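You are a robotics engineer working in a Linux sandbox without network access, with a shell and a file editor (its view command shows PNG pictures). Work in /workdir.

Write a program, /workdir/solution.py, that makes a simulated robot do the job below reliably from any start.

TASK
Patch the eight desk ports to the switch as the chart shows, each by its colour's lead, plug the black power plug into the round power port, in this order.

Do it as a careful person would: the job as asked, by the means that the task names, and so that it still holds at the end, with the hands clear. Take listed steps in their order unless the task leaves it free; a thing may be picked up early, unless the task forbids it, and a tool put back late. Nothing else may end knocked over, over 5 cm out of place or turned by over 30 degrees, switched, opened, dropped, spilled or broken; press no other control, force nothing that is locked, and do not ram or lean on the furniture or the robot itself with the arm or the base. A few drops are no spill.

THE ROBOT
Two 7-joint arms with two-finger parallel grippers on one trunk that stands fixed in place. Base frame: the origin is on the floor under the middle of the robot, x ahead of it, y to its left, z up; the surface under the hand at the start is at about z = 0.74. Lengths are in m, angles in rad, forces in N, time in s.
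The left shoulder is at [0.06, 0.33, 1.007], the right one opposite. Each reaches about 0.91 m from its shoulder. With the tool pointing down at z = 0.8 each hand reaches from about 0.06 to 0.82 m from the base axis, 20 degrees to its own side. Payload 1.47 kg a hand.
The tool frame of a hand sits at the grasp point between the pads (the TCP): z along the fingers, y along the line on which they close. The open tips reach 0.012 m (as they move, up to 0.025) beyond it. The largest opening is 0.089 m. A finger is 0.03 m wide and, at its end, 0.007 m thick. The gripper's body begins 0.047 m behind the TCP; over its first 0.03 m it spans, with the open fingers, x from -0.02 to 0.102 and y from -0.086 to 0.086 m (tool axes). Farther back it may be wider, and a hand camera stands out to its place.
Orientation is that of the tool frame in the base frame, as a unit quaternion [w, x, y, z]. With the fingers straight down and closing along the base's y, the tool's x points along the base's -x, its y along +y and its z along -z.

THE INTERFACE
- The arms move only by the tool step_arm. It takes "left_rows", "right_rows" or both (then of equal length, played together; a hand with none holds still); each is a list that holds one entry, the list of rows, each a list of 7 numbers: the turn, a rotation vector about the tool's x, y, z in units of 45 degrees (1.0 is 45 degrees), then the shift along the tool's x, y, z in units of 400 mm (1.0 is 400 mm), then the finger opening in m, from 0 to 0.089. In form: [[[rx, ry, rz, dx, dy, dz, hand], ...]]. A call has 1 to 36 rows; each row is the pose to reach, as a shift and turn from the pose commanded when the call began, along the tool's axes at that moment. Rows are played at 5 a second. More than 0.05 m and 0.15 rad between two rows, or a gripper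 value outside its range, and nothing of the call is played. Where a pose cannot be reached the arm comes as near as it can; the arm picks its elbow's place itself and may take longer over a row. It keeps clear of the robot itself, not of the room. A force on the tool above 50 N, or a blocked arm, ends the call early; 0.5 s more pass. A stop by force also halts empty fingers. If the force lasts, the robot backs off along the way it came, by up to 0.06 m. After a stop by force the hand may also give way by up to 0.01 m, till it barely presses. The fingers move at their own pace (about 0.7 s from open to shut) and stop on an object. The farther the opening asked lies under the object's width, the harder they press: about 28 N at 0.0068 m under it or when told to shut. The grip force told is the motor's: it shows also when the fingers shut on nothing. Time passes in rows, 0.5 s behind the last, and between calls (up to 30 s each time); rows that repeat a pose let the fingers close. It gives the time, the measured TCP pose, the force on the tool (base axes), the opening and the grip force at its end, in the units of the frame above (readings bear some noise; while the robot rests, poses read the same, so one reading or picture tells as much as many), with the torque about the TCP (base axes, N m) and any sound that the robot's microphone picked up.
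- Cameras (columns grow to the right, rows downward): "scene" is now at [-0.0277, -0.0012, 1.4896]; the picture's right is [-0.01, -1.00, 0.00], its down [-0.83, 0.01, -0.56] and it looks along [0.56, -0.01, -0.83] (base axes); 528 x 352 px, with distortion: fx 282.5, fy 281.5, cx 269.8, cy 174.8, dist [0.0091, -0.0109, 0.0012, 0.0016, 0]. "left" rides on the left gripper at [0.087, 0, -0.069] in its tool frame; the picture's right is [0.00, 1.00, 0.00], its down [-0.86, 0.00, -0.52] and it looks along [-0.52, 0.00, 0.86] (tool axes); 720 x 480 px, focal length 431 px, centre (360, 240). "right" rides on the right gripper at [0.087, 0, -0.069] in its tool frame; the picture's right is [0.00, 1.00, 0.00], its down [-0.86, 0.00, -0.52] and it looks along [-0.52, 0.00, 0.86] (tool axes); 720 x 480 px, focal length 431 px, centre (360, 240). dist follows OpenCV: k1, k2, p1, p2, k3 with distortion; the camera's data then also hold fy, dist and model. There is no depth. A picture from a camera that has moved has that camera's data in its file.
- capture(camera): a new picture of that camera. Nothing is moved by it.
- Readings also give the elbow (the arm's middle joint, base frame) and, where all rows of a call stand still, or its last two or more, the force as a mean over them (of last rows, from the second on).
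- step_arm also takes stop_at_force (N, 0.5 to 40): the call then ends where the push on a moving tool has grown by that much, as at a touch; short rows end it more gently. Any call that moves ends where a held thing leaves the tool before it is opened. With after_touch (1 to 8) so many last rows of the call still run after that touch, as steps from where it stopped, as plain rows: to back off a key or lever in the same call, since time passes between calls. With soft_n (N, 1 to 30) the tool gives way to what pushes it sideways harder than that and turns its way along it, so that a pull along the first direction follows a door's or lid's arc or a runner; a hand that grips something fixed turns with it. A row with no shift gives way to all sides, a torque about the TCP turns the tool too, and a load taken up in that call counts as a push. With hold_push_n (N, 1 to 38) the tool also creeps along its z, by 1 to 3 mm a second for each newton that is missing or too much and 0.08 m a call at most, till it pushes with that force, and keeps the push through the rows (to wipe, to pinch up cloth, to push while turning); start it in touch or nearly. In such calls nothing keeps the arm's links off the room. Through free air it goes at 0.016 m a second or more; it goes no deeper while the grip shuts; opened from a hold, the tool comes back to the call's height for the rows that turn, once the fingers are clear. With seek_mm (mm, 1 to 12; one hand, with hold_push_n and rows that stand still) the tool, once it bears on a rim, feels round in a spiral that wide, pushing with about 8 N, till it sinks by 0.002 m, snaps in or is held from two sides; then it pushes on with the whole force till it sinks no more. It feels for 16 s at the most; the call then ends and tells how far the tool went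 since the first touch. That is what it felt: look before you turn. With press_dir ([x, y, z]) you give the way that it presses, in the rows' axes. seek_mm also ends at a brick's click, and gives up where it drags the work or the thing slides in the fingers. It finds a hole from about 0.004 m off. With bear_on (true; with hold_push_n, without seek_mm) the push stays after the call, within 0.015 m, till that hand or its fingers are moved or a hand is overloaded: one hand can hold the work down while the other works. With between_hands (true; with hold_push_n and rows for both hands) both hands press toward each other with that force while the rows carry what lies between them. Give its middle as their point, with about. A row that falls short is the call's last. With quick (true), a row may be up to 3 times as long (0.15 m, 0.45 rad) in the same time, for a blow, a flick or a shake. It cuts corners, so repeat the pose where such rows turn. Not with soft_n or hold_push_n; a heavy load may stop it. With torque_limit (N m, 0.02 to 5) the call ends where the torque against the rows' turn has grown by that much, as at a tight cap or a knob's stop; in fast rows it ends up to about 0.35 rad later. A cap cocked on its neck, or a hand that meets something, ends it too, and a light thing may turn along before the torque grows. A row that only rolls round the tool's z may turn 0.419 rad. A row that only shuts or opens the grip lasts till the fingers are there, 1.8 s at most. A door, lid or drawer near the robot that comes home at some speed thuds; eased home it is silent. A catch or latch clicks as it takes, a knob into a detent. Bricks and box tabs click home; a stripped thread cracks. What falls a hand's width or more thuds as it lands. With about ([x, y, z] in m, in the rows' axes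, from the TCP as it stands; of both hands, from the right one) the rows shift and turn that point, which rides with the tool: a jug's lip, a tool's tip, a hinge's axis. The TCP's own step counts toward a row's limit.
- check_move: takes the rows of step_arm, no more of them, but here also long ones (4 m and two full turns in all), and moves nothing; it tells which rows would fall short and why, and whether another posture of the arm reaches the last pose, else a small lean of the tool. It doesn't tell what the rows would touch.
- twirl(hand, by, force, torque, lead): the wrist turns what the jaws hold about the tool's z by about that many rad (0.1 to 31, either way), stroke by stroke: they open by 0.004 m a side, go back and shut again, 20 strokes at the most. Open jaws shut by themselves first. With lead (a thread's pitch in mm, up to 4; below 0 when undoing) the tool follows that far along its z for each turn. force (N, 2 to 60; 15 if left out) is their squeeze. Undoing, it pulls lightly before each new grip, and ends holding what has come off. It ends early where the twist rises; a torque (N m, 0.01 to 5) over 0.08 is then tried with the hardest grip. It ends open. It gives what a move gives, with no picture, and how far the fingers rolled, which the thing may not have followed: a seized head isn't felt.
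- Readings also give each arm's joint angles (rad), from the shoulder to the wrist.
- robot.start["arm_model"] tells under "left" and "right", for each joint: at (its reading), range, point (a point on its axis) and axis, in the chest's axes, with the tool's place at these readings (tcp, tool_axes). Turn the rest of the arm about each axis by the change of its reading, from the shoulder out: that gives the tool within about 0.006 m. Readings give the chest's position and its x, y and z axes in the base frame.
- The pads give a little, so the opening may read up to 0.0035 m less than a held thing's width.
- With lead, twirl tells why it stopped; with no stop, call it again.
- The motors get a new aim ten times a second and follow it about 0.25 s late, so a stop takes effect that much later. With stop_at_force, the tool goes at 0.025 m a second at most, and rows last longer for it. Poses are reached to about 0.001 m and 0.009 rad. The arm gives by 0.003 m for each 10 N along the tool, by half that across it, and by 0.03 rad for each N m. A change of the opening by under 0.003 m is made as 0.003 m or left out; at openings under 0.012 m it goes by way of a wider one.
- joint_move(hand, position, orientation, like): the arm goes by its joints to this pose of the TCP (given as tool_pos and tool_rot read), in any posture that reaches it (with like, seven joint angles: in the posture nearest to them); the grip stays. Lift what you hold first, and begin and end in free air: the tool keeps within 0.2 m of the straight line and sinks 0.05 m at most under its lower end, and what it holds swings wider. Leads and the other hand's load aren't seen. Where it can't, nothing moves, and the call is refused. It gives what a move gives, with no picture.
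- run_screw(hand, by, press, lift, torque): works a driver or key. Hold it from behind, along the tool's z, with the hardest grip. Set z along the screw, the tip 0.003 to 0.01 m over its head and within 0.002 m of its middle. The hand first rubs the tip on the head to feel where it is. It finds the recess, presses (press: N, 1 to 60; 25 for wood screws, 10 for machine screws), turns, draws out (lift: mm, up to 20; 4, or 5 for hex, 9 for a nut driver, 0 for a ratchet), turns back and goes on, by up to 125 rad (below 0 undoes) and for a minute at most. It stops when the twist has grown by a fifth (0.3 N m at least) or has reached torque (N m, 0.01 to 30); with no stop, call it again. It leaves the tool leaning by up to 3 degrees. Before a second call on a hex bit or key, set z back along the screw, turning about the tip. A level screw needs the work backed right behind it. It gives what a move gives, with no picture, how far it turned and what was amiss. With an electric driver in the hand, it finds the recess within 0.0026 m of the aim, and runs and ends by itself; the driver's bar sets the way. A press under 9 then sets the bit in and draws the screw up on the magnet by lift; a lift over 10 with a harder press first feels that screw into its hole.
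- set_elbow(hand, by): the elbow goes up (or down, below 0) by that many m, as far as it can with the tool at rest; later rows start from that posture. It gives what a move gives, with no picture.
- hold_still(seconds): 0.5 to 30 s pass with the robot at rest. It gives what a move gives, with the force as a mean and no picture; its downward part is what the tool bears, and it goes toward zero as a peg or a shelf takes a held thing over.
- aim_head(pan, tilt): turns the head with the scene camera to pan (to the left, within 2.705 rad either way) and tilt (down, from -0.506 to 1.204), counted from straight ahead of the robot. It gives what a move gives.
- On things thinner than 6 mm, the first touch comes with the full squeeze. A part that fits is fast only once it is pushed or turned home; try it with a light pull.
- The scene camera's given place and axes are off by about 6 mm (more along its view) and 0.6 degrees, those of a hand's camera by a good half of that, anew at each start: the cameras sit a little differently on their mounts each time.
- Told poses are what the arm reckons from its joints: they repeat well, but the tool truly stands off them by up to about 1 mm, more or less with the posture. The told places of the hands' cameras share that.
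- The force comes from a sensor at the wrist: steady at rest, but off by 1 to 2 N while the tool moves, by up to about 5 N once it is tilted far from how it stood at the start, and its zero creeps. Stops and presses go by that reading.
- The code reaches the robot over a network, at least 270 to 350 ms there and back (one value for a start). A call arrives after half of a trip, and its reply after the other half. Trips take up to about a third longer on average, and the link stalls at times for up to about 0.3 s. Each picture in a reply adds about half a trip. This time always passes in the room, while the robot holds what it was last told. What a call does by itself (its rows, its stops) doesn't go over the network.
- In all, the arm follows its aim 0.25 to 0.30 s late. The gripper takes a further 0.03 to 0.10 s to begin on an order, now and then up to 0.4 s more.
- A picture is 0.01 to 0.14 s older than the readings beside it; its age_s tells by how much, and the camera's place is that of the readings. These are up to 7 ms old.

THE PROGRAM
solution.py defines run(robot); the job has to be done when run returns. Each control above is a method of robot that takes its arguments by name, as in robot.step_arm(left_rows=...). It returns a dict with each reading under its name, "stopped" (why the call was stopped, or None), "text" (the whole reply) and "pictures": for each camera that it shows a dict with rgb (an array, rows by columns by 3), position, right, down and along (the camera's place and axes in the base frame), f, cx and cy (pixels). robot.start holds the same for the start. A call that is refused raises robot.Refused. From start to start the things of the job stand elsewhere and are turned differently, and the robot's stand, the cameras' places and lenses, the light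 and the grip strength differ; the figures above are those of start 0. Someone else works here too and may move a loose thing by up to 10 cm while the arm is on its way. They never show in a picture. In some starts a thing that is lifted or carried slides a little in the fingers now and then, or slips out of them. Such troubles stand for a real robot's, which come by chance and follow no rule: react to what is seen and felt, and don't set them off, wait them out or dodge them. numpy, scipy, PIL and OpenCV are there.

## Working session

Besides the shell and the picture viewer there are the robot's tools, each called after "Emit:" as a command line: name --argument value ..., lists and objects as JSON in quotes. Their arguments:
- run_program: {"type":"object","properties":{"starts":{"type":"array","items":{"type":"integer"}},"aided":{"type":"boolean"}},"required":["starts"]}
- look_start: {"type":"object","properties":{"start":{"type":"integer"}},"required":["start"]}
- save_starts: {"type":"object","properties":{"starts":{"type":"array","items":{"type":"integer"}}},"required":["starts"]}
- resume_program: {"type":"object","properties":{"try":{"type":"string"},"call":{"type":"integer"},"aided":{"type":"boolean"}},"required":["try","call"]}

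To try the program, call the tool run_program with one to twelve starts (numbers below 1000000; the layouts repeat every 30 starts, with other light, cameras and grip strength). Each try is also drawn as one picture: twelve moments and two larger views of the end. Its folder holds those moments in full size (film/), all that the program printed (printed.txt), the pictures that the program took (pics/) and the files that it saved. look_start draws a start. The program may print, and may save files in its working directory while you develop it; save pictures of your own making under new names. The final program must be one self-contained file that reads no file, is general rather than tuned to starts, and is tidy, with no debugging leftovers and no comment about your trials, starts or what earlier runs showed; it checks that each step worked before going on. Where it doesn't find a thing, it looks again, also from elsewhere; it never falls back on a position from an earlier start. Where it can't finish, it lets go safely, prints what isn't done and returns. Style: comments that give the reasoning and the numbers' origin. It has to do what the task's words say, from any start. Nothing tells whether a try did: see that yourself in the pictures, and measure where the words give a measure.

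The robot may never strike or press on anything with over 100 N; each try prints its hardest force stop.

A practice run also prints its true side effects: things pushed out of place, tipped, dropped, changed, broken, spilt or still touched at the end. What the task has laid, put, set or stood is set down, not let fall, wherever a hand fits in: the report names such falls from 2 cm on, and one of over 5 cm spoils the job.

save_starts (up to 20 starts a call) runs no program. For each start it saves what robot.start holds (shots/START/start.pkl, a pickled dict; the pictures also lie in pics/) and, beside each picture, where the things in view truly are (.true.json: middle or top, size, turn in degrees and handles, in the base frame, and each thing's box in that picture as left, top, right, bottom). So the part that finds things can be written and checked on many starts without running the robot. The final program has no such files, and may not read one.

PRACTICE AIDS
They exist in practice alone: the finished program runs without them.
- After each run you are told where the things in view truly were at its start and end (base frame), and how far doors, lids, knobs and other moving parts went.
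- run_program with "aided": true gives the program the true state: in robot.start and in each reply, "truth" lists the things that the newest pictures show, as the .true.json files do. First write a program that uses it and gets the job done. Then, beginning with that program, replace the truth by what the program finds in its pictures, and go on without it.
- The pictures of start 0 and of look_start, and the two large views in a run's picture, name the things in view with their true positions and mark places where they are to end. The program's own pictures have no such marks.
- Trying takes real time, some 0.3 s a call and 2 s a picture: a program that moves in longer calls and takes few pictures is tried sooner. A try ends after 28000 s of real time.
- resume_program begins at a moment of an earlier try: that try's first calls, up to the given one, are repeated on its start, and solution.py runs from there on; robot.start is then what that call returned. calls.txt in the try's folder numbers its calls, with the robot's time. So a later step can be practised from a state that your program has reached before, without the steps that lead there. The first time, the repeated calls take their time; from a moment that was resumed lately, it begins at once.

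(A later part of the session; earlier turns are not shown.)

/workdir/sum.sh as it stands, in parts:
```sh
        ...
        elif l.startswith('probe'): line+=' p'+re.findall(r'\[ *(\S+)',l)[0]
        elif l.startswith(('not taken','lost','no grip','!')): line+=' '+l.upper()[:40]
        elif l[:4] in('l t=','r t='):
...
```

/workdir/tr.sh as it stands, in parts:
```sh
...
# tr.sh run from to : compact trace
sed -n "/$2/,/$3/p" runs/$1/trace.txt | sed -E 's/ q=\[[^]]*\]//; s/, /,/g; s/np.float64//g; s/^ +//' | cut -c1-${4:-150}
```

Emit:
run_program --starts '[41,42,43,44,45,46,48,49,50,51,52,53]'

```text
start 41: the program ran to its end; ended at 1397 s after 534 calls; force stops 0; side effects: none; picture: runs/016_start41/film.png
truly, at the start (base frame, m): red patch lead middle [0.529, 0.389, 0.744]; red plug middle [0.645, 0.428, 0.746], turned -82.0 degrees; red plug middle [0.653, 0.398, 0.746], turned -76.0 degrees; yellow patch lead middle [0.448, 0.236, 0.742]; yellow plug middle [0.567, 0.268, 0.746], turned -83.0 degrees; yellow plug middle [0.571, 0.235, 0.746], turned -83.0 degrees; green patch lead middle [0.472, 0.415, 0.744]; green plug middle [0.571, 0.49, 0.746], turned -56.0 degrees; green plug middle [0.58, 0.47, 0.746], turned -60.0 degrees; blue patch lead middle [0.617, 0.369, 0.743]; blue plug middle [0.734, 0.329, 0.746], turned -118.0 degrees; blue plug middle [0.718, 0.299, 0.746], turned -116.0 degrees; orange patch lead middle [0.481, -0.17, 0.743]; orange plug middle [0.586, -0.234, 0.746], turned -133.0 degrees; orange plug middle [0.564, -0.26, 0.746], turned -123.0 degrees; purple patch lead middle [0.509, -0.4, 0.744]
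truly, at the end (base frame, m): red patch lead middle [0.554, 0.152, 0.778]; red plug middle [0.695, 0.17, 0.825], turned -90.0 degrees; red plug middle [0.589, 0.111, 0.772], turned -92.0 degrees; yellow patch lead middle [0.572, 0.095, 0.769]; yellow plug middle [0.59, 0.17, 0.772], turned -89.0 degrees; yellow plug middle [0.695, 0.141, 0.825], turned -91.0 degrees; green patch lead middle [0.553, 0.146, 0.778]; green plug middle [0.695, 0.11, 0.825], turned -90.0 degrees; green plug middle [0.59, 0.08, 0.772], turned -91.0 degrees; blue patch lead middle [0.581, 0.126, 0.782]; blue plug middle [0.695, 0.08, 0.825], turned -88.0 degrees; blue plug middle [0.59, 0.14, 0.772], turned -89.0 degrees; orange patch lead middle [0.568, 0.067, 0.777]; orange plug middle [0.695, 0.051, 0.825], turned -91.0 degrees; orange plug middle [0.59, -0.01, 0.772], turned -90.0 degrees; purple patch lead middle [0.54, -0.004, 0.793]
16 seated ['black']

start 42: the program ran to its end; ended at 1173 s after 446 calls; force stops 0; side effects: none; picture: runs/016_start42/film.png
truly, at the start (base frame, m): red patch lead middle [0.409, 0.309, 0.743]; red plug middle [0.529, 0.338, 0.746], turned -84.0 degrees; red plug middle [0.532, 0.305, 0.746], turned -84.0 degrees; yellow patch lead middle [0.47, 0.124, 0.743]; yellow plug middle [0.577, 0.186, 0.746], turned -68.0 degrees; yellow plug middle [0.59, 0.155, 0.746], turned -68.0 degrees; green patch lead middle [0.473, 0.358, 0.742]; green plug middle [0.576, 0.384, 0.746], turned -52.0 degrees; green plug middle [0.596, 0.358, 0.746], turned -52.0 degrees; blue patch lead middle [0.53, 0.275, 0.743]; blue plug middle [0.655, 0.288, 0.746], turned -100.0 degrees; blue plug middle [0.649, 0.256, 0.746], turned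 -100.0 degrees; orange patch lead middle [0.504, -0.335, 0.743]; orange plug middle [0.627, -0.33, 0.746], turned -95.0 degrees; orange plug middle [0.624, -0.363, 0.746], turned -95.0 degrees; purple patch lead middle [0.534, -0.569, 0.743]
truly, at the end (base frame, m): red patch lead middle [0.5, 0.088, 0.773]; red plug middle [0.645, 0.07, 0.825], turned -90.0 degrees; red plug middle [0.54, 0.011, 0.772], turned -91.0 degrees; yellow patch lead middle [0.515, -0.004, 0.771]; yellow plug middle [0.54, 0.07, 0.772], turned -90.0 degrees; yellow plug middle [0.645, 0.04, 0.825], turned -89.0 degrees; green patch lead middle [0.532, 0.075, 0.793]; green plug middle [0.645, 0.01, 0.825], turned -90.0 degrees; green plug middle [0.54, -0.02, 0.772], turned -91.0 degrees; blue patch lead middle [0.509, -0.033, 0.771]; blue plug middle [0.54, 0.041, 0.772], turned -91.0 degrees; blue plug middle [0.645, -0.02, 0.825], turned -90.0 degrees; orange patch lead middle [0.511, -0.034, 0.768]; orange plug middle [0.645, -0.049, 0.825], turned -91.0 degrees; orange plug middle [0.54, -0.11, 0.772], turned -88.0 degrees; purple patch lead middle [0.504, -0.119, 0.778]
17 seated []

start 43: the program ran to its end; ended at 1875 s after 737 calls; force stops 0; side effects: none; picture: runs/016_start43/film.png
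truly, at the start (base frame, m): red patch lead middle [0.458, 0.344, 0.743]; red plug middle [0.576, 0.381, 0.746], turned -79.0 degrees; red plug middle [0.581, 0.348, 0.746], turned -82.0 degrees; yellow patch lead middle [0.295, 0.199, 0.742]; yellow plug middle [0.408, 0.15, 0.746], turned -121.0 degrees; yellow plug middle [0.391, 0.122, 0.746], turned -121.0 degrees; green patch lead middle [0.408, 0.432, 0.743]; green plug middle [0.531, 0.447, 0.746], turned -91.0 degrees; green plug middle [0.53, 0.414, 0.746], turned -91.0 degrees; blue patch lead middle [0.349, 0.305, 0.744]; blue plug middle [0.468, 0.342, 0.746], turned -76.0 degrees; blue plug middle [0.468, 0.318, 0.746], turned -79.0 degrees; orange patch lead middle [0.315, -0.212, 0.743]; orange plug middle [0.438, -0.219, 0.746], turned -100.0 degrees; orange plug middle [0.432, -0.251, 0.746], turned -101.0 degrees; purple patch lead middle [0.343, -0.325, 0.745]
truly, at the end (base frame, m): red patch lead middle [0.391, 0.171, 0.772]; red plug middle [0.545, 0.17, 0.825], turned -90.0 degrees; red plug middle [0.44, 0.11, 0.772], turned -90.0 degrees; yellow patch lead middle [0.208, 0.379, 0.705]; yellow plug middle [0.297, 0.321, 0.746], turned 57.0 degrees; yellow plug middle [0.289, 0.304, 0.746], turned 38.0 degrees; green patch lead middle [0.401, 0.147, 0.78]; green plug middle [0.545, 0.11, 0.825], turned -90.0 degrees; green plug middle [0.44, 0.081, 0.772], turned -91.0 degrees; blue patch lead middle [0.403, 0.072, 0.769]; blue plug middle [0.439, 0.14, 0.772], turned -90.0 degrees; blue plug middle [0.545, 0.08, 0.825], turned -90.0 degrees; orange patch lead middle [0.358, 0.141, 0.745]; orange plug middle [0.327, 0.026, 0.747], turned 164.0 degrees; orange plug middle [0.311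, 0.035, 0.747], turned 140.0 degrees; purple patch lead middle [0.398, -0.015, 0.795]
12 seated ['orange', 'yellow', 'white']

start 44: the program ran to its end; ended at 2015 s after 721 calls; force stops 0; side effects: none; picture: runs/016_start44/film.png
truly, at the start (base frame, m): red patch lead middle [0.462, 0.57, 0.744]; red plug middle [0.575, 0.527, 0.746], turned -115.0 degrees; red plug middle [0.561, 0.498, 0.746], turned -115.0 degrees; yellow patch lead middle [0.306, 0.244, 0.743]; yellow plug middle [0.412, 0.305, 0.746], turned -68.0 degrees; yellow plug middle [0.425, 0.275, 0.746], turned -68.0 degrees; green patch lead middle [0.32, 0.574, 0.743]; green plug middle [0.441, 0.601, 0.746], turned -85.0 degrees; green plug middle [0.443, 0.568, 0.746], turned -85.0 degrees; blue patch lead middle [0.456, 0.484, 0.743]; blue plug middle [0.564, 0.425, 0.746], turned -127.0 degrees; blue plug middle [0.544, 0.398, 0.746], turned -127.0 degrees; orange patch lead middle [0.42, -0.161, 0.743]; orange plug middle [0.536, -0.119, 0.746], turned -78.0 degrees; orange plug middle [0.543, -0.151, 0.746], turned -78.0 degrees; purple patch lead middle [0.321, -0.395, 0.743]
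truly, at the end (base frame, m): red patch lead middle [0.401, 0.292, 0.771]; red plug middle [0.545, 0.27, 0.825], turned -90.0 degrees; red plug middle [0.44, 0.21, 0.772], turned -90.0 degrees; yellow patch lead middle [0.424, 0.26, 0.775]; yellow plug middle [0.545, 0.24, 0.825], turned -89.0 degrees; yellow plug middle [0.412, 0.431, 0.75], turned 172.0 degrees; green patch lead middle [0.418, 0.27, 0.784]; green plug middle [0.544, 0.211, 0.825], turned -92.0 degrees; green plug middle [0.439, 0.181, 0.772], turned -92.0 degrees; blue patch lead middle [0.4, 0.171, 0.768]; blue plug middle [0.44, 0.24, 0.772], turned -90.0 degrees; blue plug middle [0.545, 0.18, 0.825], turned -90.0 degrees; orange patch lead middle [0.389, 0.147, 0.773]; orange plug middle [0.545, 0.15, 0.825], turned -91.0 degrees; orange plug middle [0.44, 0.09, 0.772], turned -89.0 degrees; purple patch lead middle [0.403, 0.083, 0.779]
14 seated ['yellow', 'white']

start 45: the program ran to its end; ended at 1573 s after 612 calls; force stops 0; side effects: none; picture: runs/016_start45/film.png
truly, at the start (base frame, m): red patch lead middle [0.452, 0.625, 0.743]; red plug middle [0.567, 0.579, 0.746], turned -120.0 degrees; red plug middle [0.55, 0.551, 0.746], turned -120.0 degrees; yellow patch lead middle [0.46, 0.381, 0.743]; yellow plug middle [0.57, 0.437, 0.746], turned -71.0 degrees; yellow plug middle [0.581, 0.406, 0.746], turned -71.0 degrees; green patch lead middle [0.529, 0.54, 0.747]; green plug middle [0.629, 0.602, 0.746], turned -59.0 degrees; green plug middle [0.646, 0.574, 0.746], turned -59.0 degrees; blue patch lead middle [0.61, 0.534, 0.743]; blue plug middle [0.732, 0.523, 0.746], turned -103.0 degrees; blue plug middle [0.725, 0.491, 0.746], turned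 -103.0 degrees; orange patch lead middle [0.424, -0.065, 0.743]; orange plug middle [0.546, -0.05, 0.746], turned -90.0 degrees; orange plug middle [0.546, -0.083, 0.746], turned -91.0 degrees; purple patch lead middle [0.415, -0.217, 0.744]
truly, at the end (base frame, m): red patch lead middle [0.494, 0.316, 0.773]; red plug middle [0.539, 0.26, 0.772], turned -90.0 degrees; red plug middle [0.645, 0.32, 0.825], turned -91.0 degrees; yellow patch lead middle [0.522, 0.26, 0.765]; yellow plug middle [0.539, 0.32, 0.772], turned -90.0 degrees; yellow plug middle [0.644, 0.29, 0.825], turned -89.0 degrees; green patch lead middle [0.432, 0.312, 0.76]; green plug middle [0.496, 0.294, 0.748], turned 88.0 degrees; green plug middle [0.539, 0.231, 0.772], turned 88.0 degrees; blue patch lead middle [0.512, 0.295, 0.777]; blue plug middle [0.539, 0.29, 0.773], turned -91.0 degrees; blue plug middle [0.644, 0.231, 0.825], turned -92.0 degrees; orange patch lead middle [0.509, 0.201, 0.769]; orange plug middle [0.645, 0.201, 0.825], turned -91.0 degrees; orange plug middle [0.54, 0.14, 0.772], turned -90.0 degrees; purple patch lead middle [0.501, 0.136, 0.78]
16 seated ['green']

start 46: the program ran to its end; ended at 1053 s after 400 calls; force stops 0; side effects: none; picture: runs/016_start46/film.png
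truly, at the start (base frame, m): red patch lead middle [0.457, 0.322, 0.743]; red plug middle [0.579, 0.339, 0.746], turned -90.0 degrees; red plug middle [0.579, 0.306, 0.746], turned -90.0 degrees; yellow patch lead middle [0.515, 0.237, 0.743]; yellow plug middle [0.62, 0.259, 0.746], turned -56.0 degrees; yellow plug middle [0.638, 0.231, 0.746], turned -56.0 degrees; green patch lead middle [0.285, 0.467, 0.742]; green plug middle [0.406, 0.492, 0.746], turned -86.0 degrees; green plug middle [0.408, 0.459, 0.746], turned -86.0 degrees; blue patch lead middle [0.317, 0.335, 0.743]; blue plug middle [0.438, 0.356, 0.746], turned -88.0 degrees; blue plug middle [0.44, 0.323, 0.746], turned -87.0 degrees; orange patch lead middle [0.345, -0.222, 0.743]; orange plug middle [0.468, -0.216, 0.746], turned -94.0 degrees; orange plug middle [0.465, -0.249, 0.746], turned -101.0 degrees; purple patch lead middle [0.28, -0.358, 0.742]
truly, at the end (base frame, m): red patch lead middle [0.416, 0.108, 0.778]; red plug middle [0.545, 0.17, 0.825], turned -89.0 degrees; red plug middle [0.44, 0.11, 0.772], turned -89.0 degrees; yellow patch lead middle [0.446, 0.224, 0.776]; yellow plug middle [0.44, 0.17, 0.772], turned -90.0 degrees; yellow plug middle [0.544, 0.141, 0.825], turned -92.0 degrees; green patch lead middle [0.396, 0.136, 0.773]; green plug middle [0.545, 0.11, 0.825], turned -90.0 degrees; green plug middle [0.438, 0.081, 0.772], turned -93.0 degrees; blue patch lead middle [0.401, 0.108, 0.779]; blue plug middle [0.44, 0.14, 0.772], turned -90.0 degrees; blue plug middle [0.545, 0.08, 0.825], turned -89.0 degrees; orange patch lead middle [0.404, 0.062, 0.768]; orange plug middle [0.545, 0.051, 0.825], turned -91.0 degrees; orange plug middle [0.439, -0.01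, 0.772], turned -89.0 degrees; purple patch lead middle [0.402, -0.017, 0.78]
17 seated []

start 48: the program ran to its end; ended at 1618 s after 601 calls; force stops 1, the hardest at 55 N; side effects: net yellow lead is still touched; picture: runs/016_start48/film.png
truly, at the start (base frame, m): red patch lead middle [0.315, 0.415, 0.743]; red plug middle [0.438, 0.43, 0.746], turned -91.0 degrees; red plug middle [0.436, 0.396, 0.746], turned -85.0 degrees; yellow patch lead middle [0.317, 0.273, 0.743]; yellow plug middle [0.432, 0.229, 0.746], turned -119.0 degrees; yellow plug middle [0.416, 0.2, 0.746], turned -119.0 degrees; green patch lead middle [0.447, 0.464, 0.743]; green plug middle [0.568, 0.442, 0.746], turned -105.0 degrees; green plug middle [0.559, 0.411, 0.746], turned -105.0 degrees; blue patch lead middle [0.376, 0.374, 0.743]; blue plug middle [0.499, 0.359, 0.746], turned -108.0 degrees; blue plug middle [0.488, 0.328, 0.746], turned -105.0 degrees; orange patch lead middle [0.42, -0.245, 0.743]; orange plug middle [0.542, -0.23, 0.746], turned -91.0 degrees; orange plug middle [0.542, -0.263, 0.746], turned -91.0 degrees; purple patch lead middle [0.442, -0.427, 0.743]
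truly, at the end (base frame, m): red patch lead middle [0.418, 0.19, 0.776]; red plug middle [0.44, 0.11, 0.772], turned -91.0 degrees; red plug middle [0.545, 0.17, 0.825], turned -90.0 degrees; yellow patch lead middle [0.205, 0.305, 0.704]; yellow plug middle [0.311, 0.275, 0.746], turned -112.0 degrees; yellow plug middle [0.302, 0.3, 0.749], turned -78.0 degrees; green patch lead middle [0.412, 0.151, 0.777]; green plug middle [0.544, 0.111, 0.825], turned -92.0 degrees; green plug middle [0.44, 0.08, 0.772], turned -91.0 degrees; blue patch lead middle [0.402, 0.085, 0.768]; blue plug middle [0.439, 0.14, 0.772], turned -91.0 degrees; blue plug middle [0.545, 0.08, 0.825], turned -89.0 degrees; orange patch lead middle [0.401, 0.068, 0.772]; orange plug middle [0.545, 0.051, 0.825], turned -91.0 degrees; orange plug middle [0.44, -0.01, 0.772], turned -89.0 degrees; purple patch lead middle [0.404, -0.019, 0.78]
15 seated ['yellow']

start 49: the program ran to its end; ended at 1540 s after 635 calls; force stops 0; side effects: none; picture: runs/016_start49/film.png
truly, at the start (base frame, m): red patch lead middle [0.623, 0.401, 0.743]; red plug middle [0.713, 0.387, 0.746], turned -64.0 degrees; red plug middle [0.728, 0.357, 0.746], turned -64.0 degrees; yellow patch lead middle [0.493, 0.354, 0.744]; yellow plug middle [0.61, 0.334, 0.746], turned -108.0 degrees; yellow plug middle [0.608, 0.3, 0.746], turned -108.0 degrees; green patch lead middle [0.581, 0.532, 0.743]; green plug middle [0.703, 0.516, 0.746], turned -105.0 degrees; green plug middle [0.695, 0.484, 0.746], turned -105.0 degrees; blue patch lead middle [0.419, 0.42, 0.744]; blue plug middle [0.544, 0.424, 0.746], turned -93.0 degrees; blue plug middle [0.536, 0.396, 0.746], turned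 -88.0 degrees; orange patch lead middle [0.414, -0.137, 0.743]; orange plug middle [0.532, -0.173, 0.746], turned -115.0 degrees; orange plug middle [0.518, -0.203, 0.746], turned -115.0 degrees; purple patch lead middle [0.44, -0.438, 0.743]
truly, at the end (base frame, m): red patch lead middle [0.534, 0.258, 0.772]; red plug middle [0.645, 0.22, 0.825], turned -90.0 degrees; red plug middle [0.54, 0.16, 0.772], turned -91.0 degrees; yellow patch lead middle [0.519, 0.211, 0.78]; yellow plug middle [0.54, 0.22, 0.772], turned -89.0 degrees; yellow plug middle [0.645, 0.19, 0.825], turned -90.0 degrees; green patch lead middle [0.501, 0.19, 0.776]; green plug middle [0.645, 0.16, 0.825], turned -90.0 degrees; green plug middle [0.54, 0.13, 0.772], turned -90.0 degrees; blue patch lead middle [0.439, 0.141, 0.748]; blue plug middle [0.539, 0.19, 0.772], turned -89.0 degrees; blue plug middle [0.436, 0.25, 0.746], turned 11.0 degrees; orange patch lead middle [0.499, 0.11, 0.77]; orange plug middle [0.645, 0.1, 0.825], turned -90.0 degrees; orange plug middle [0.54, 0.04, 0.772], turned -90.0 degrees; purple patch lead middle [0.502, 0.032, 0.779]
16 seated ['blue']

start 50: the program ran to its end; ended at 1100 s after 421 calls; force stops 0; side effects: none; picture: runs/016_start50/film.png
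truly, at the start (base frame, m): red patch lead middle [0.555, 0.371, 0.747]; red plug middle [0.676, 0.381, 0.746], turned -91.0 degrees; red plug middle [0.675, 0.348, 0.746], turned -91.0 degrees; yellow patch lead middle [0.405, 0.298, 0.742]; yellow plug middle [0.522, 0.339, 0.746], turned -78.0 degrees; yellow plug middle [0.528, 0.307, 0.746], turned -78.0 degrees; green patch lead middle [0.563, 0.602, 0.743]; green plug middle [0.671, 0.541, 0.746], turned -127.0 degrees; green plug middle [0.651, 0.515, 0.746], turned -127.0 degrees; blue patch lead middle [0.4, 0.426, 0.742]; blue plug middle [0.523, 0.422, 0.746], turned -100.0 degrees; blue plug middle [0.517, 0.39, 0.746], turned -100.0 degrees; orange patch lead middle [0.416, -0.196, 0.743]; orange plug middle [0.539, -0.19, 0.746], turned -95.0 degrees; orange plug middle [0.537, -0.222, 0.746], turned -95.0 degrees; purple patch lead middle [0.507, -0.39, 0.743]
truly, at the end (base frame, m): red patch lead middle [0.493, 0.187, 0.776]; red plug middle [0.645, 0.22, 0.825], turned -90.0 degrees; red plug middle [0.54, 0.16, 0.772], turned -89.0 degrees; yellow patch lead middle [0.52, 0.144, 0.77]; yellow plug middle [0.54, 0.22, 0.772], turned -90.0 degrees; yellow plug middle [0.645, 0.19, 0.825], turned -90.0 degrees; green patch lead middle [0.5, 0.197, 0.787]; green plug middle [0.645, 0.16, 0.825], turned -90.0 degrees; green plug middle [0.54, 0.13, 0.772], turned -91.0 degrees; blue patch lead middle [0.495, 0.158, 0.772]; blue plug middle [0.54, 0.191, 0.772], turned -91.0 degrees; blue plug middle [0.644, 0.13, 0.825], turned -89.0 degrees; orange patch lead middle [0.49, 0.094, 0.771]; orange plug middle [0.645, 0.101, 0.825], turned -92.0 degrees; purple patch lead middle [0.503, 0.032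, 0.782]; white patch lead middle [0.515, 0.082, 0.772]
17 seated []

start 51: the program ran to its end; ended at 1816 s after 699 calls; force stops 0; side effects: none; picture: runs/016_start51/film.png
truly, at the start (base frame, m): red patch lead middle [0.584, 0.337, 0.745]; red plug middle [0.688, 0.398, 0.746], turned -66.0 degrees; red plug middle [0.702, 0.368, 0.746], turned -66.0 degrees; yellow patch lead middle [0.417, 0.256, 0.743]; yellow plug middle [0.54, 0.256, 0.746], turned -98.0 degrees; yellow plug middle [0.536, 0.223, 0.746], turned -98.0 degrees; green patch lead middle [0.545, 0.441, 0.743]; green plug middle [0.662, 0.494, 0.746], turned -70.0 degrees; green plug middle [0.662, 0.459, 0.746], turned -68.0 degrees; blue patch lead middle [0.433, 0.365, 0.743]; blue plug middle [0.551, 0.333, 0.746], turned -107.0 degrees; blue plug middle [0.543, 0.31, 0.746], turned -116.0 degrees; orange patch lead middle [0.444, -0.221, 0.743]; orange plug middle [0.567, -0.227, 0.746], turned -101.0 degrees; orange plug middle [0.561, -0.26, 0.746], turned -101.0 degrees; purple patch lead middle [0.437, -0.4, 0.743]
truly, at the end (base frame, m): red patch lead middle [0.472, 0.167, 0.763]; red plug middle [0.503, 0.306, 0.747], turned -113.0 degrees; red plug middle [0.539, 0.111, 0.772], turned 88.0 degrees; yellow patch lead middle [0.516, 0.098, 0.772]; yellow plug middle [0.54, 0.17, 0.772], turned -90.0 degrees; yellow plug middle [0.645, 0.14, 0.825], turned -89.0 degrees; green patch lead middle [0.5, 0.146, 0.783]; green plug middle [0.645, 0.11, 0.825], turned -91.0 degrees; green plug middle [0.54, 0.08, 0.772], turned -90.0 degrees; blue patch lead middle [0.514, 0.07, 0.779]; blue plug middle [0.539, 0.14, 0.772], turned -90.0 degrees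; blue plug middle [0.645, 0.08, 0.825], turned -90.0 degrees; orange patch lead middle [0.51, 0.064, 0.771]; orange plug middle [0.645, 0.051, 0.825], turned -91.0 degrees; orange plug middle [0.54, -0.01, 0.772], turned -90.0 degrees; purple patch lead middle [0.503, -0.019, 0.781]
16 seated ['red']

start 52: the program ran to its end; ended at 1191 s after 459 calls; force stops 0; side effects: none; picture: runs/016_start52/film.png
truly, at the start (base frame, m): red patch lead middle [0.587, 0.472, 0.747]; red plug middle [0.699, 0.423, 0.746], turned -118.0 degrees; red plug middle [0.683, 0.394, 0.746], turned -118.0 degrees; yellow patch lead middle [0.407, 0.352, 0.743]; yellow plug middle [0.53, 0.356, 0.746], turned -96.0 degrees; yellow plug middle [0.527, 0.323, 0.746], turned -96.0 degrees; green patch lead middle [0.414, 0.592, 0.743]; green plug middle [0.537, 0.602, 0.746], turned -93.0 degrees; green plug middle [0.535, 0.569, 0.746], turned -93.0 degrees; blue patch lead middle [0.51, 0.436, 0.743]; blue plug middle [0.622, 0.488, 0.746], turned -73.0 degrees; blue plug middle [0.632, 0.456, 0.746], turned -73.0 degrees; orange patch lead middle [0.386, -0.16, 0.742]; orange plug middle [0.503, -0.122, 0.746], turned -80.0 degrees; orange plug middle [0.509, -0.154, 0.746], turned -80.0 degrees; purple patch lead middle [0.442, -0.298, 0.743]
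truly, at the end (base frame, m): red patch lead middle [0.529, 0.246, 0.783]; red plug middle [0.539, 0.21, 0.772], turned -91.0 degrees; red plug middle [0.644, 0.27, 0.825], turned -88.0 degrees; yellow patch lead middle [0.523, 0.193, 0.77]; yellow plug middle [0.54, 0.27, 0.772], turned -90.0 degrees; yellow plug middle [0.644, 0.24, 0.825], turned -89.0 degrees; green patch lead middle [0.499, 0.247, 0.788]; green plug middle [0.645, 0.21, 0.825], turned -90.0 degrees; green plug middle [0.54, 0.181, 0.772], turned -91.0 degrees; blue patch lead middle [0.494, 0.168, 0.782]; blue plug middle [0.54, 0.24, 0.772], turned -91.0 degrees; blue plug middle [0.645, 0.18, 0.825], turned -88.0 degrees; orange patch lead middle [0.499, 0.147, 0.77]; orange plug middle [0.645, 0.15, 0.825], turned -90.0 degrees; orange plug middle [0.54, 0.09, 0.772], turned -89.0 degrees; purple patch lead middle [0.504, 0.083, 0.78]
17 seated []

start 53: the program ran to its end; ended at 1540 s after 601 calls; force stops 0; side effects: none; picture: runs/016_start53/film.png
truly, at the start (base frame, m): red patch lead middle [0.573, 0.411, 0.743]; red plug middle [0.677, 0.477, 0.746], turned -65.0 degrees; red plug middle [0.69, 0.447, 0.746], turned -65.0 degrees; yellow patch lead middle [0.513, 0.301, 0.744]; yellow plug middle [0.63, 0.337, 0.746], turned -82.0 degrees; yellow plug middle [0.637, 0.304, 0.746], turned -80.0 degrees; green patch lead middle [0.559, 0.539, 0.743]; green plug middle [0.68, 0.561, 0.746], turned -87.0 degrees; green plug middle [0.682, 0.528, 0.746], turned -87.0 degrees; blue patch lead middle [0.621, 0.335, 0.743]; blue plug middle [0.737, 0.377, 0.746], turned -78.0 degrees; blue plug middle [0.744, 0.345, 0.746], turned -78.0 degrees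; orange patch lead middle [0.515, -0.192, 0.743]; orange plug middle [0.636, -0.167, 0.746], turned -86.0 degrees; orange plug middle [0.638, -0.2, 0.746], turned -86.0 degrees; purple patch lead middle [0.569, -0.326, 0.744]
truly, at the end (base frame, m): red patch lead middle [0.551, 0.239, 0.773]; red plug middle [0.695, 0.22, 0.825], turned -90.0 degrees; red plug middle [0.589, 0.16, 0.772], turned -91.0 degrees; yellow patch lead middle [0.557, 0.151, 0.772]; yellow plug middle [0.59, 0.22, 0.772], turned -90.0 degrees; yellow plug middle [0.695, 0.19, 0.825], turned -90.0 degrees; green patch lead middle [0.552, 0.195, 0.779]; green plug middle [0.695, 0.16, 0.825], turned -90.0 degrees; green plug middle [0.589, 0.13, 0.771], turned -89.0 degrees; blue patch lead middle [0.55, 0.12, 0.768]; blue plug middle [0.59, 0.19, 0.772], turned -91.0 degrees; blue plug middle [0.695, 0.13, 0.825], turned -89.0 degrees; orange patch lead middle [0.555, 0.111, 0.772]; orange plug middle [0.695, 0.1, 0.825], turned -91.0 degrees; orange plug middle [0.59, 0.04, 0.772], turned -89.0 degrees; purple patch lead middle [0.57, 0.024, 0.778]
16 seated ['white']
```

```bash
cd /workdir && sed -i "s/elif l.startswith(('not taken'/elif l.startswith('width') and 'odd' in l: line+=' ODD'+l.split()[1]\n        elif l.startswith('tipping'): line+=' tip'\n        elif l.startswith(('not taken'/" sum.sh && ./sum.sh 016_start4{1,2,3,4,5,6} 2>&1 | cut -c1-130
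```

```text
##### 016_start41
  ok: wh0 wh1 ye0 ye1
blue 0 t=280 | l 1.61 s29-30
  ok: bl0 bl1
orange 0 t=456 | r 2.70  cable 0.06 s39-40
orange 0 t=486 | r 2.98  cable 0.06 s41-42
  ok: or0
orange 1 t=565 | l 0.46 direct1 s47-48
orange 1 t=614 | l 0.36 direct1 p-9. p-9.3 p-7.8 p-16.7 p-15.8 s49-52
  ok: or1 pi0 pi1 re0
red 1 t=928 | l 1.32 direct0 p-4.6 short p-0.4 SNAP s69-74
  ok: pu0 pu1
green 0 t=1110 | l 2.50  cable 0.06 s83-84
  ok: gr0 gr1
black 0 t=1245 | l 1.22 NOT TAKEN s93-94
black 0 t=1258 | l 0.40 direct0 NOT TAKEN s95-96
black 0 t=1274 | l 2.63  cable 0.06 NOT TAKEN s97-98
black 0 t=1291 | l 1.92 NOT TAKEN s99-100
black 0 t=1328 | l 2.44 direct0 NOT TAKEN s101-102
black 0 t=1352 | l 2.56  cable 0.06 NOT TAKEN s103-104
black 0 t=1365 | l 2.75 NOT TAKEN s105-106
end 0 t=1388 s107-107
##### 016_start42
  ok: wh0
white 1 t=120 | r 2.94  cable 0.06 s17-18
white 1 t=149 | r 1.57 direct0 p-9.7 p-7.8 p-10.9 p-10.6 p-12.4 p-7.5 p-7. SNAP s19-24
  ok: ye0 ye1 or0 or1 bl0 bl1 re0 re1 pi0 pi1 gr0 gr1
purple 0 t=853 | r 0.38 direct0 stop stop s73-76
  ok: pu0 pu1
black 0 t=1064 | r 1.45 s86-87
  ok: bl0
end 0 t=1165 s92-92
##### 016_start43
yellow 0 t=69 | r 1.32 s13-14
yellow 0 t=121 | r 0.03 direct1 stop s15-16
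yellow 0 t=167 | l 3.77  cable 0.06 stop s17-18
yellow 0 t=209 | l 3.56  cable 0.06 s19-20
yellow 0 t=250 NO GRIP s21-21
yellow 0 t=260 NO GRIP s22-22
yellow 0 t=263 NO GRIP s23-23
white 0 t=271 | l 0.03 direct1 stop stop s24-26
white 0 t=332 | l 0.05 direct0 p-4.1 short p-6.8 short s27-32
white 0 t=412 | l 0.05 direct0 ODD0.018 s33-34
white 0 t=445 | l 0.03 direct0 ODD0.018 s35-36
  ok: wh0
white 1 t=526 !REFUSED NO GRIP s41-43
white 1 t=542 NO GRIP s44-45
white 1 t=549 NO GRIP s46-47
white 1 t=556 NO GRIP s48-49
white 1 t=565 NO GRIP s50-51
white 1 t=572 NO GRIP s52-53
white 1 t=579 NO GRIP s54-55
orange 0 t=590 | r 3.42  cable 0.06 s56-57
orange 0 t=622 | r 3.31  cable 0.1 LEFT short s58-62
orange 0 t=666 | r 3.36  cable 0.06 s63-64
orange 0 t=696 | r 3.59  cable 0.06 s65-66
orange 0 t=726 | r 3.77  cable 0.1 NOT TAKEN s67-71
orange 0 t=787 | r 3.24  cable 0.1 s72-76
orange 0 t=856 | r 3.39  cable 0.06 s77-78
  ok: bl0
blue 1 t=947 | l 0.05 direct0 s83-84
  ok: bl1 re0 re1 gr0 gr1 pi0 pi1 pu0 pu1
yellow 0 t=1482 | r 3.44  cable 0.06 short s121-122
yellow 0 t=1525 short short NO GRIP s123-124
yellow 0 t=1550 NO GRIP s125-125
yellow 0 t=1553 NO GRIP s126-126
yellow 0 t=1555 NO GRIP s127-127
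yellow 0 t=1558 NO GRIP s128-128
yellow 0 t=1560 NO GRIP s129-129
white 1 t=1567 NO GRIP s130-133
white 1 t=1592 NO GRIP s134-141
white 1 t=1624 NO GRIP s142-145
white 1 t=1646 NO GRIP s146-149
white 1 t=1660 NO GRIP s150-153
white 1 t=1676 NO GRIP s154-161
white 1 t=1709 NO GRIP s162-165
orange 0 t=1735 NO GRIP s166-166
orange 0 t=1740 NO GRIP s167-167
orange 0 t=1744 NO GRIP s168-168
orange 0 t=1746 NO GRIP s169-169
orange 0 t=1749 NO GRIP s170-170
orange 0 t=1751 NO GRIP s171-171
orange 0 t=1754 NO GRIP s172-172
black 0 t=1761 | r 1.47 s173-174
  ok: bl0
end 0 t=1866 s179-179
##### 016_start44
yellow 0 t=63 | l 0.08 direct1 s12-13
  ok: ye0
yellow 1 t=145 | l 0.19 direct0 ODD0.0179 s18-19
yellow 1 t=183 | l 0.19 direct0 ODD0.0175 s20-21
yellow 1 t=219 | l 0.19 direct0 ODD0.0171 s22-23
yellow 1 t=255 | l 0.19 direct0 ODD0.0175 s24-25
yellow 1 t=292 | l 0.19 direct0 ODD0.0171 s26-27
yellow 1 t=329 | l 0.19 direct0 ODD0.0175 s28-29
yellow 1 t=365 | l 0.19 direct0 ODD0.0175 s30-31
white 0 t=405 | l 0.37 direct1 stop NOT TAKEN s32-33
white 0 t=431 | r 0.63 direct1 stop NOT TAKEN s34-35
white 0 t=465 | l 0.49 direct0 stop NOT TAKEN s36-37
white 0 t=499 | l 1.87 direct1 stop NOT TAKEN s38-39
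white 0 t=527 | r 0.64 direct0 stop NOT TAKEN s40-41
white 0 t=560 | r 2.03 direct1 stop NOT TAKEN s42-43
white 0 t=591 | l 1.99 direct0 stop NOT TAKEN s44-45
  ok: bl0 bl1 or0 or1
red 0 t=852 | l 1.56 s62-63
  ok: re0 re1 pi0 pi1
green 0 t=1129 | l 0.39 direct0 NOT TAKEN s80-81
green 0 t=1142 | l 1.55 NOT TAKEN s82-83
green 0 t=1163 | l 2.97  cable 0.06 s84-85
  ok: gr0 gr1 pu0
purple 1 t=1368 | r 0.03 direct1 s98-99
  ok: pu1
white 0 t=1465 | l 0.47 direct1 stop NOT TAKEN s104-105
white 0 t=1496 | r 0.63 direct1 stop NOT TAKEN s106-107
white 0 t=1529 | l 0.49 direct0 stop NOT TAKEN s108-109
white 0 t=1562 | l 1.87 direct1 stop NOT TAKEN s110-111
white 0 t=1589 | r 0.64 direct0 stop NOT TAKEN s112-113
white 0 t=1622 | r 2.02 direct1 stop NOT TAKEN s114-115
white 0 t=1652 | l 1.99 direct0 stop NOT TAKEN s116-117
yellow 1 t=1693 | l 0.21 direct0 ODD0.0122 tip stop short stop s118-119
yellow 1 t=1732 | l 0.21 direct0 ODD0.0122 tip tip s120-121
yellow 1 t=1772 | l 0.19 direct0 s122-123
yellow 1 t=1809 | l 0.19 direct0 s124-125
yellow 1 t=1843 | l 0.19 direct0 s126-127
yellow 1 t=1879 | l 0.19 direct0 s128-129
yellow 1 t=1913 | l 0.19 direct0 ODD0.0171 s130-131
  ok: bl0
end 0 t=2008 s136-136
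##### 016_start45
  ok: wh0 wh1 ye0 ye1 or0 or1 bl0 bl1 pi0 pi1
red 0 t=624 | l 0.35 direct0 p-14.1 p-12.3 p-12.8 p-12.1 p-12.5 p-5. SNAP s53-58
red 1 t=710 | l 0.45 direct1 p-11.8 p-10.8 p-18.1 p-16.9 p-16.5 s59-63
  ok: re1 gr0
green 1 t=901 NO GRIP s72-75
green 1 t=913 | l 3.99  cable 0.1 stop short s76-80
green 1 t=960 | l 3.64  cable 0.06 stop s81-85
green 1 t=1007 | l 0.38 direct1 NOT TAKEN s86-88
green 1 t=1023 | l 0.40 direct1 stop NOT TAKEN s89-91
green 1 t=1052 | l 1.88 direct1 stop NOT TAKEN s92-94
green 1 t=1084 | l 1.88 direct1 stop short LOST s95-96
purple 0 t=1130 | l 0.34 direct0 stop p-6.1 SNAP s97-101
purple 1 t=1199 | l 0.44 direct1 s102-103
  ok: pu1
green 1 t=1310 | l 0.35 direct1 NOT TAKEN s108-109
green 1 t=1323 | l 0.85 direct1 NOT TAKEN s110-112
green 1 t=1340 | l 1.85 direct1 NOT TAKEN s113-115
green 1 t=1356 | l 2.35 direct1 NOT TAKEN s116-118
green 1 t=1373 | r 2.52 NOT TAKEN s119-122
green 1 t=1396 | r 2.93 NOT TAKEN s123-126
green 1 t=1432 | l 3.35 direct1 NOT TAKEN s127-129
black 0 t=1456 | l 1.87 direct0 ODD0.0132 s130-131
  ok: bl0
end 0 t=1565 s136-136
##### 016_start46
yellow 0 t=70 | l 0.45 direct0 s13-14
  ok: ye0 ye1 wh0 wh1 re0 re1 or0 or1 bl0 bl1 pi0 pi1 gr0
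green 1 t=820 | l 0.03 direct1 p-10.7 p-2.8 SNAP s69-72
purple 0 t=878 | r 0.25 direct0 stop p-4.2 SNAP s73-76
  ok: pu1 bl0
end 0 t=1044 s85-85
```

```bash
cd /workdir && ./sum.sh 016_start4{8,9} 016_start5{0,1,2,3} 2>&1 | cut -c1-130
```

```text
##### 016_start48
yellow 0 t=71 | r 0.12 direct1 s13-14
yellow 0 t=124 | r 0.12 direct1 s15-16
yellow 0 t=174 | r 0.03 direct1 s17-18
yellow 0 t=218 | r 0.03 direct1 s19-20
yellow 0 t=262 | r 0.03 direct1 s21-22
yellow 0 t=306 | r 0.03 direct1 s23-24
yellow 0 t=350 | r 0.03 direct1 s25-26
  ok: wh0 wh1 bl0
blue 1 t=546 | l 0.03 direct0 s39-40
  ok: bl1 or0 or1 re0
red 1 t=808 | l 1.15 direct1 stop LOST s57-61
red 1 t=852 NO GRIP s62-63
red 1 t=858 NO GRIP s64-64
red 1 t=860 NO GRIP s65-65
red 1 t=864 NO GRIP s66-66
red 1 t=867 NO GRIP s67-67
red 1 t=870 NO GRIP s68-68
  ok: pi0 pi1
green 0 t=984 | l 1.61 s77-78
green 0 t=1030 | l 0.39 direct0 stop p-5.4 SNAP s79-83
  ok: gr1 pu0 pu1
red 1 t=1282 | l 0.03 direct1 stop NOT TAKEN s97-98
red 1 t=1306 | r 0.67 direct1 NOT TAKEN s99-100
  ok: re1
yellow 0 t=1388 | l 3.51  cable 0.06 stop s105-106
yellow 0 t=1416 | r 3.87  cable 0.035 short s107-108
yellow 0 t=1456 short short | r 4.66  cable 0.035 short short short short short short s109-110
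yellow 0 t=1516 short short NO GRIP s111-111
yellow 0 t=1532 NO GRIP s112-112
yellow 0 t=1540 NO GRIP s113-113
yellow 0 t=1543 NO GRIP s114-114
  ok: bl0
end 0 t=1609 s119-119
##### 016_start49
  ok: wh0 wh1 ye0 ye1 re0 re1 or0 or1
blue 0 t=471 | l 0.05 direct0 NOT TAKEN s45-46
blue 0 t=481 | l 0.40 direct0 NOT TAKEN s47-48
blue 0 t=494 | l 1.55 direct0 stop NOT TAKEN s49-50
blue 0 t=520 | l 2.88  cable 0.06 s51-52
  ok: bl0
blue 1 t=587 | l 3.80  cable 0.06 s57-61
blue 1 t=624 | l 3.73  cable 0.06 stop s62-66
blue 1 t=662 | l 3.45  cable 0.06 stop short s67-71
blue 1 t=699 | r 3.47  cable 0.06 stop short s72-76
blue 1 t=743 | l 3.66  cable 0.06 s77-81
blue 1 t=786 | l 0.05 direct1 ODD0.0148 stop short stop short s82-83
blue 1 t=823 | l 3.70  cable 0.06 s84-85
  ok: pi0 pi1 gr0 gr1 pu0 pu1
blue 1 t=1193 | l 3.44  cable 0.06 s112-116
blue 1 t=1238 | l 3.45  cable 0.1 stop short s117-121
blue 1 t=1278 | l 0.05 direct1 NOT TAKEN s122-123
blue 1 t=1290 | l 2.73  cable 0.1 NOT TAKEN s124-128
blue 1 t=1316 | l 3.57  cable 0.1 stop short s129-133
blue 1 t=1355 | l 4.22  cable 0.06 stop short s134-135
blue 1 t=1381 | r 4.28  cable 0.06 s136-137
black 0 t=1421 | r 1.49 s138-139
black 0 t=1466 | r 0.39 direct0 p-7.7 p-6.3 SNAP s140-143
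end 0 t=1530 s144-144
##### 016_start50
  ok: ye0
yellow 1 t=110 | l 0.22 direct0 stop NOT TAKEN s17-18
yellow 1 t=131 | l 2.51  cable 0.06 s19-20
  ok: ye1 wh0 wh1 re0 re1 bl0 bl1 or0 or1 pi0 pi1
green 0 t=742 | l 1.53 s65-66
green 0 t=787 | l 0.36 direct0 p-9.4 p-5.7 SNAP s67-70
  ok: gr1 pu0 pu1 bl0
end 0 t=1090 s88-88
##### 016_start51
  ok: wh0 wh1 ye0 ye1
blue 0 t=260 | l 3.05  cable 0.06 s29-30
blue 0 t=294 | l 4.26  cable 0.1 s31-35
blue 0 t=341 | l 3.33  cable 0.035 s36-37
blue 0 t=371 | l 3.11  cable 0.035 s38-39
  ok: bl0 bl1 or0
orange 1 t=562 | r 0.03 direct0 p-8.1 p-8.1 p-3.7 SNAP s52-55
red 0 t=620 | l 4.99  cable 0.06 stop NOT TAKEN s56-57
red 0 t=644 | l 0.03 direct1 ODD0.012 tip s58-59
red 0 t=680 | l 0.03 direct1 ODD0.012 tip tip s60-61
red 0 t=727 | l 0.03 direct1 ODD0.012 tip s62-63
red 0 t=762 | l 0.03 direct1 ODD0.012 tip tip s64-65
  ok: re0
red 1 t=850 | l 0.03 direct1 ODD0.0125 tip s70-72
red 1 t=897 | l 0.03 direct1 ODD0.016 s73-74
red 1 t=935 | l 0.03 direct1 ODD0.0125 tip s75-76
red 1 t=970 | l 0.03 direct1 ODD0.012 tip s77-78
red 1 t=1007 | l 0.03 direct1 ODD0.012 tip s79-80
red 1 t=1045 | l 0.03 direct1 ODD0.016 s81-82
red 1 t=1082 | l 0.03 direct1 ODD0.012 tip s83-84
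  ok: pi0 pi1 gr0 gr1 pu0
purple 1 t=1408 | r 0.03 direct1 p-8.6 p-2.1 SNAP s106-110
red 1 t=1471 | l 0.03 direct1 ODD0.012 tip tip s111-112
red 1 t=1512 | l 0.03 direct1 ODD0.012 tip s113-114
red 1 t=1549 | l 0.03 direct1 ODD0.012 tip tip s115-116
red 1 t=1595 | l 0.03 direct1 ODD0.012 tip s117-118
red 1 t=1631 | l 0.03 direct1 ODD0.012 tip tip s119-120
red 1 t=1669 | l 0.03 direct1 ODD0.012 tip s121-122
red 1 t=1709 | l 0.03 direct1 ODD0.012 tip tip s123-124
  ok: bl0
end 0 t=1806 s129-129
##### 016_start52
  ok: wh0 wh1 ye0 ye1
red 0 t=272 | l 1.58 s29-30
  ok: re0 re1 or0
orange 1 t=496 | r 0.12 direct0 p-11.2 p-10.6 p-10.9 p-5.3 SNAP s43-46
  ok: bl0 bl1 pi0
pink 1 t=730 | r 0.03 direct1 p-14.7 p-6. SNAP s59-62
  ok: gr0 gr1
purple 0 t=898 | r 0.31 direct0 p-7.1 short p-6.6 SNAP s71-76
purple 1 t=977 | l 0.45 direct1 s77-79
  ok: pu1
black 0 t=1084 | l 1.28 direct0 ODD0.0128 s84-85
  ok: bl0
end 0 t=1183 s90-90
##### 016_start53
  ok: wh0
white 1 t=115 NO GRIP s17-19
white 1 t=131 NO GRIP s20-20
white 1 t=134 | r 3.01  cable 0.06 s21-22
white 1 t=163 | r 2.82  cable 0.06 s23-24
white 1 t=193 | r 1.17 direct0 p0.3 p-0.1 s25-30
white 1 t=275 | r 2.56  cable 0.06 s31-32
white 1 t=306 | r 2.56  cable 0.06 s33-34
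  ok: ye0 ye1 bl0 bl1
orange 0 t=542 | r 1.22 s52-54
  ok: or0 or1 re0 re1 pi0 pi1 pu0
purple 1 t=963 | l 0.46 direct1 s83-84
  ok: pu1 gr0 gr1
white 1 t=1184 NO GRIP s98-101
white 1 t=1205 | l 6.49  cable 0.1 stop short NOT TAKEN s102-106
white 1 t=1245 NO GRIP s107-110
white 1 t=1259 | l 7.86  cable 0.1 stop short NOT TAKEN s111-115
white 1 t=1316 NO GRIP s116-119
white 1 t=1330 | l 8.07  cable 0.1 stop short NOT TAKEN s120-124
white 1 t=1377 | l 9.45  cable 0.1 stop short NOT TAKEN s125-129
black 0 t=1427 | r 1.70 s130-131
  ok: bl0
end 0 t=1531 s136-136
```

```bash
cd /workdir && sed -n '/== yellow 0 7/,/== yellow 0 12/p' runs/016_start48/trace.txt | sed -E 's/, /,/g; s/np.float64//g; s/^ +//' | cut -c1-190 | tail -22; echo; sed -n '/== orange 1 56/,/== orange 1 61/p' runs/016_start41/trace.txt | sed -E 's/, /,/g; s/np.float64//g; s/^ +//' | cut -c1-190 | tail -12;  echo; sed -n '/== yellow 0 6/,/== yellow 0 1/p' runs/016_start44/trace.txt | sed -E 's/, /,/g; s/np.float64//g; s/^ +//' | cut -c1-190 | tail -10;
```

```text
grip right [ 0.405  0.206  0.767 -0.504  0.     0.   ] cost 0.12 direct1 
spot (array([-0.05 , 0.225, 0.   ]),(-0.5))
l t=77.1 p=[-0.0763,0.1471,0.2589,0.046,0.0,0.002] miss=0.9/0.002 F=[0.0,-0.1,0.1] w=0.0889 q=[1.83,-1.18,-0.94,2.32,-0.85,1.71,-1.91]  
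l t=81.1 p=[-0.1781,0.4956,0.3099,1.1982,0.0022,-0.0039] miss=0.5/0.004 F=[-0.1,-0.1,0.2] w=0.0889 q=[-0.71,-0.58,-0.09,2.33,-0.05,1.39,-2.72]  
r t=86.4 p=[-0.0411,0.1405,0.1261,-0.5055,-0.0004,-0.0063] miss=3.6/0.006 F=[0.2,-0.5,0.4] w=0.0889 q=[-1.57,-0.89,2.24,1.33,0.7,1.25,-2.0]  
shot 14
plug [-0.017  0.164  0.   ] -0.48 0.88 (0.0,0.0025)
plug [-0.033  0.135  0.   ] -0.48 0.87 (0.0,0.0025)
r t=89.9 p=[-0.0413,0.1399,0.1254,-0.4846,-0.001,-0.0044] miss=2.1/0.004 F=[0.2,0.0,-0.1] w=0.0227 q=[-1.57,-0.89,2.24,1.34,0.7,1.25,-2.02]  
r t=94.2 p=[-0.0405,0.1389,0.0406,-0.4866,0.0014,-0.0058] miss=3.5/0.006 F=[0.4,-0.4,0.4] w=0.0227 q=[-1.58,-1.0,2.3,1.4,0.78,1.1,-2.06]  
r t=95.3 p=[-0.0431,0.1407,0.0439,-0.487,-0.0024,0.0015] miss=1.1/0.003 F=[0.3,0.1,0.2] w=0.0227 q=[-1.57,-0.99,2.3,1.4,0.78,1.1,-2.07]  
r t=97.3 p=[-0.0432,0.1408,0.0275,-0.487,-0.0024,0.0015] miss=1.0/0.003 F=[0.2,-0.2,0.0] w=0.0227 q=[-1.58,-1.02,2.31,1.4,0.8,1.07,-2.07]  
r t=98.9 p=[-0.0431,0.1407,0.0277,-0.487,-0.0024,0.0015] miss=1.0/0.003 F=[0.4,0.0,0.1] w=0.0137 q=[-1.58,-1.02,2.31,1.4,0.8,1.07,-2.07]  
width 0.0137 
r t=109.5 p=[-0.0603,0.2305,0.0432,-0.503,-0.001,0.0039] miss=0.5/0.002 F=[0.4,-0.1,0.1] w=0.0137 q=[-1.73,-1.23,2.35,0.84,0.77,1.29,-1.81]  
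r t=111.3 p=[-0.0607,0.2313,0.0282,-0.5031,0.0009,0.0044] miss=1.0/0.003 F=[0.2,-0.5,-0.2] w=0.0137 q=[-1.74,-1.26,2.35,0.83,0.78,1.27,-1.81]  

r t=112.6 p=[-0.0607,0.2313,0.0285,-0.503,0.0004,0.0063] miss=1.2/0.005 F=[0.3,-0.5,0.3] w=0.0223 q=[-1.74,-1.26,2.35,0.83,0.78,1.27,-1.81]  
r t=118.9 p=[-0.0602,0.2302,0.1612,-0.503,0.0004,0.0063] miss=1.2/0.005 F=[0.3,0.1,0.0] w=0.0223 q=[-1.83,-1.16,2.31,0.57,0.74,1.57,-1.74]  
r t=121.0 p=[-0.1333,0.0911,0.2596,-0.503,-0.0015,0.0058] miss=0.5/0.002 F=[0.2,0.0,-0.1] w=0.0223 q=[-1.11,-0.52,1.94,1.61,0.49,1.35,-1.88]  
r t=124.4 p=[-0.1795,-0.6251,0.31,-1.201,0.0005,0.0028] miss=0.6/0.003 F=[0.5,-0.2,0.2] w=0.0223 q=[-0.72,-0.58,-0.09,2.33,-0.05,1.39,-2.72]  
== yellow 0 124.4

l t=586.1 p=[-0.1051,-0.1506,0.0432,1.493,-0.007,-0.0017] miss=0.6/0.007 F=[0.4,-0.5,0.4] w=0.0229 q=[-1.71,-0.89,2.27,1.62,0.79,1.01,-1.34]  
l t=587.9 p=[-0.1047,-0.15,0.0272,1.493,-0.0071,0.0011] miss=0.4/0.007 F=[0.4,-0.5,0.4] w=0.0229 q=[-1.72,-0.92,2.29,1.62,0.81,0.98,-1.36]  
l t=589.2 p=[-0.1051,-0.1502,0.027,1.493,-0.0071,0.0011] miss=0.2/0.007 F=[0.4,-0.6,0.4] w=0.0135 q=[-1.72,-0.92,2.29,1.62,0.81,0.98,-1.35]  
width 0.0135 
l t=599.4 p=[-0.0634,-0.214,0.0421,1.4548,-0.0128,0.0007] miss=0.4/0.008 F=[0.4,-0.7,0.4] w=0.0135 q=[-1.89,-1.11,2.31,1.16,0.81,1.18,-1.26]  
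l t=601.1 p=[-0.0634,-0.2144,0.028,1.4548,-0.0128,0.0007] miss=1.0/0.008 F=[0.3,-0.7,0.5] w=0.0135 q=[-1.89,-1.13,2.32,1.16,0.82,1.16,-1.26]  

l t=602.4 p=[-0.0635,-0.2143,0.0278,1.4548,-0.0128,0.0007] miss=0.8/0.008 F=[0.3,-0.8,0.4] w=0.0224 q=[-1.89,-1.13,2.32,1.16,0.82,1.16,-1.26]  
l t=608.8 p=[-0.0641,-0.2135,0.1612,1.4548,-0.0126,-0.0021] miss=1.4/0.008 F=[0.5,-0.7,0.4] w=0.0224 q=[-1.91,-0.97,2.25,1.04,0.72,1.4,-1.2]  
l t=610.7 p=[-0.1504,-0.1249,0.2593,1.4548,-0.0141,-0.0008] miss=1.7/0.001 F=[0.5,-0.5,0.4] w=0.0224 q=[-1.44,-0.48,1.98,1.62,0.46,1.33,-1.21]  
l t=614.1 p=[-0.3307,0.4943,0.3097,1.1982,-0.0011,-0.0017] miss=0.6/0.002 F=[0.4,-0.7,0.6] w=0.0224 q=[-0.72,-0.58,-0.09,2.33,-0.05,1.39,-2.72]  
== orange 1 614.1

l t=77.5 p=[-0.0336,0.1072,0.0434,0.4026,0.0035,-0.0028] miss=0.8/0.004 F=[-0.2,0.1,0.2] w=0.0228 q=[1.71,-1.13,-1.58,2.53,-1.31,1.21,-1.69]  
l t=79.4 p=[-0.033,0.1071,0.0295,0.4007,0.0059,-0.0012] miss=2.8/0.006 F=[-0.7,-0.5,4.9] w=0.0228 q=[1.73,-1.13,-1.62,2.53,-1.35,1.18,-1.68]  
l t=80.6 p=[-0.0337,0.1069,0.0283,0.4007,0.0027,-0.0067] miss=1.4/0.007 F=[-0.7,0.4,3.0] w=0.0137 q=[1.73,-1.13,-1.63,2.53,-1.36,1.18,-1.68]  
width 0.0137 
l t=91.6 p=[-0.0442,0.1915,0.0434,0.4027,0.009,-0.0161] miss=0.7/0.009 F=[-0.1,-0.4,-0.2] w=0.0137 q=[1.41,-1.21,-1.55,2.58,-1.36,1.26,-1.91]  
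l t=93.2 p=[-0.0439,0.1919,0.0284,0.4007,0.0094,-0.0141] miss=1.2/0.007 F=[0.1,0.0,2.1] w=0.0137 q=[1.43,-1.22,-1.6,2.58,-1.41,1.25,-1.9]  

l t=94.5 p=[-0.0442,0.1919,0.0282,0.4007,0.0094,-0.0141] miss=1.0/0.007 F=[-0.1,-0.2,0.4] w=0.0224 q=[1.43,-1.22,-1.6,2.58,-1.41,1.24,-1.9]  
l t=100.6 p=[-0.0455,0.1921,0.16,0.4027,0.0094,-0.0142] miss=1.3/0.007 F=[0.0,-0.3,0.1] w=0.0224 q=[1.34,-1.19,-1.18,2.5,-1.04,1.47,-1.99]  
== yellow 0 100.6
```

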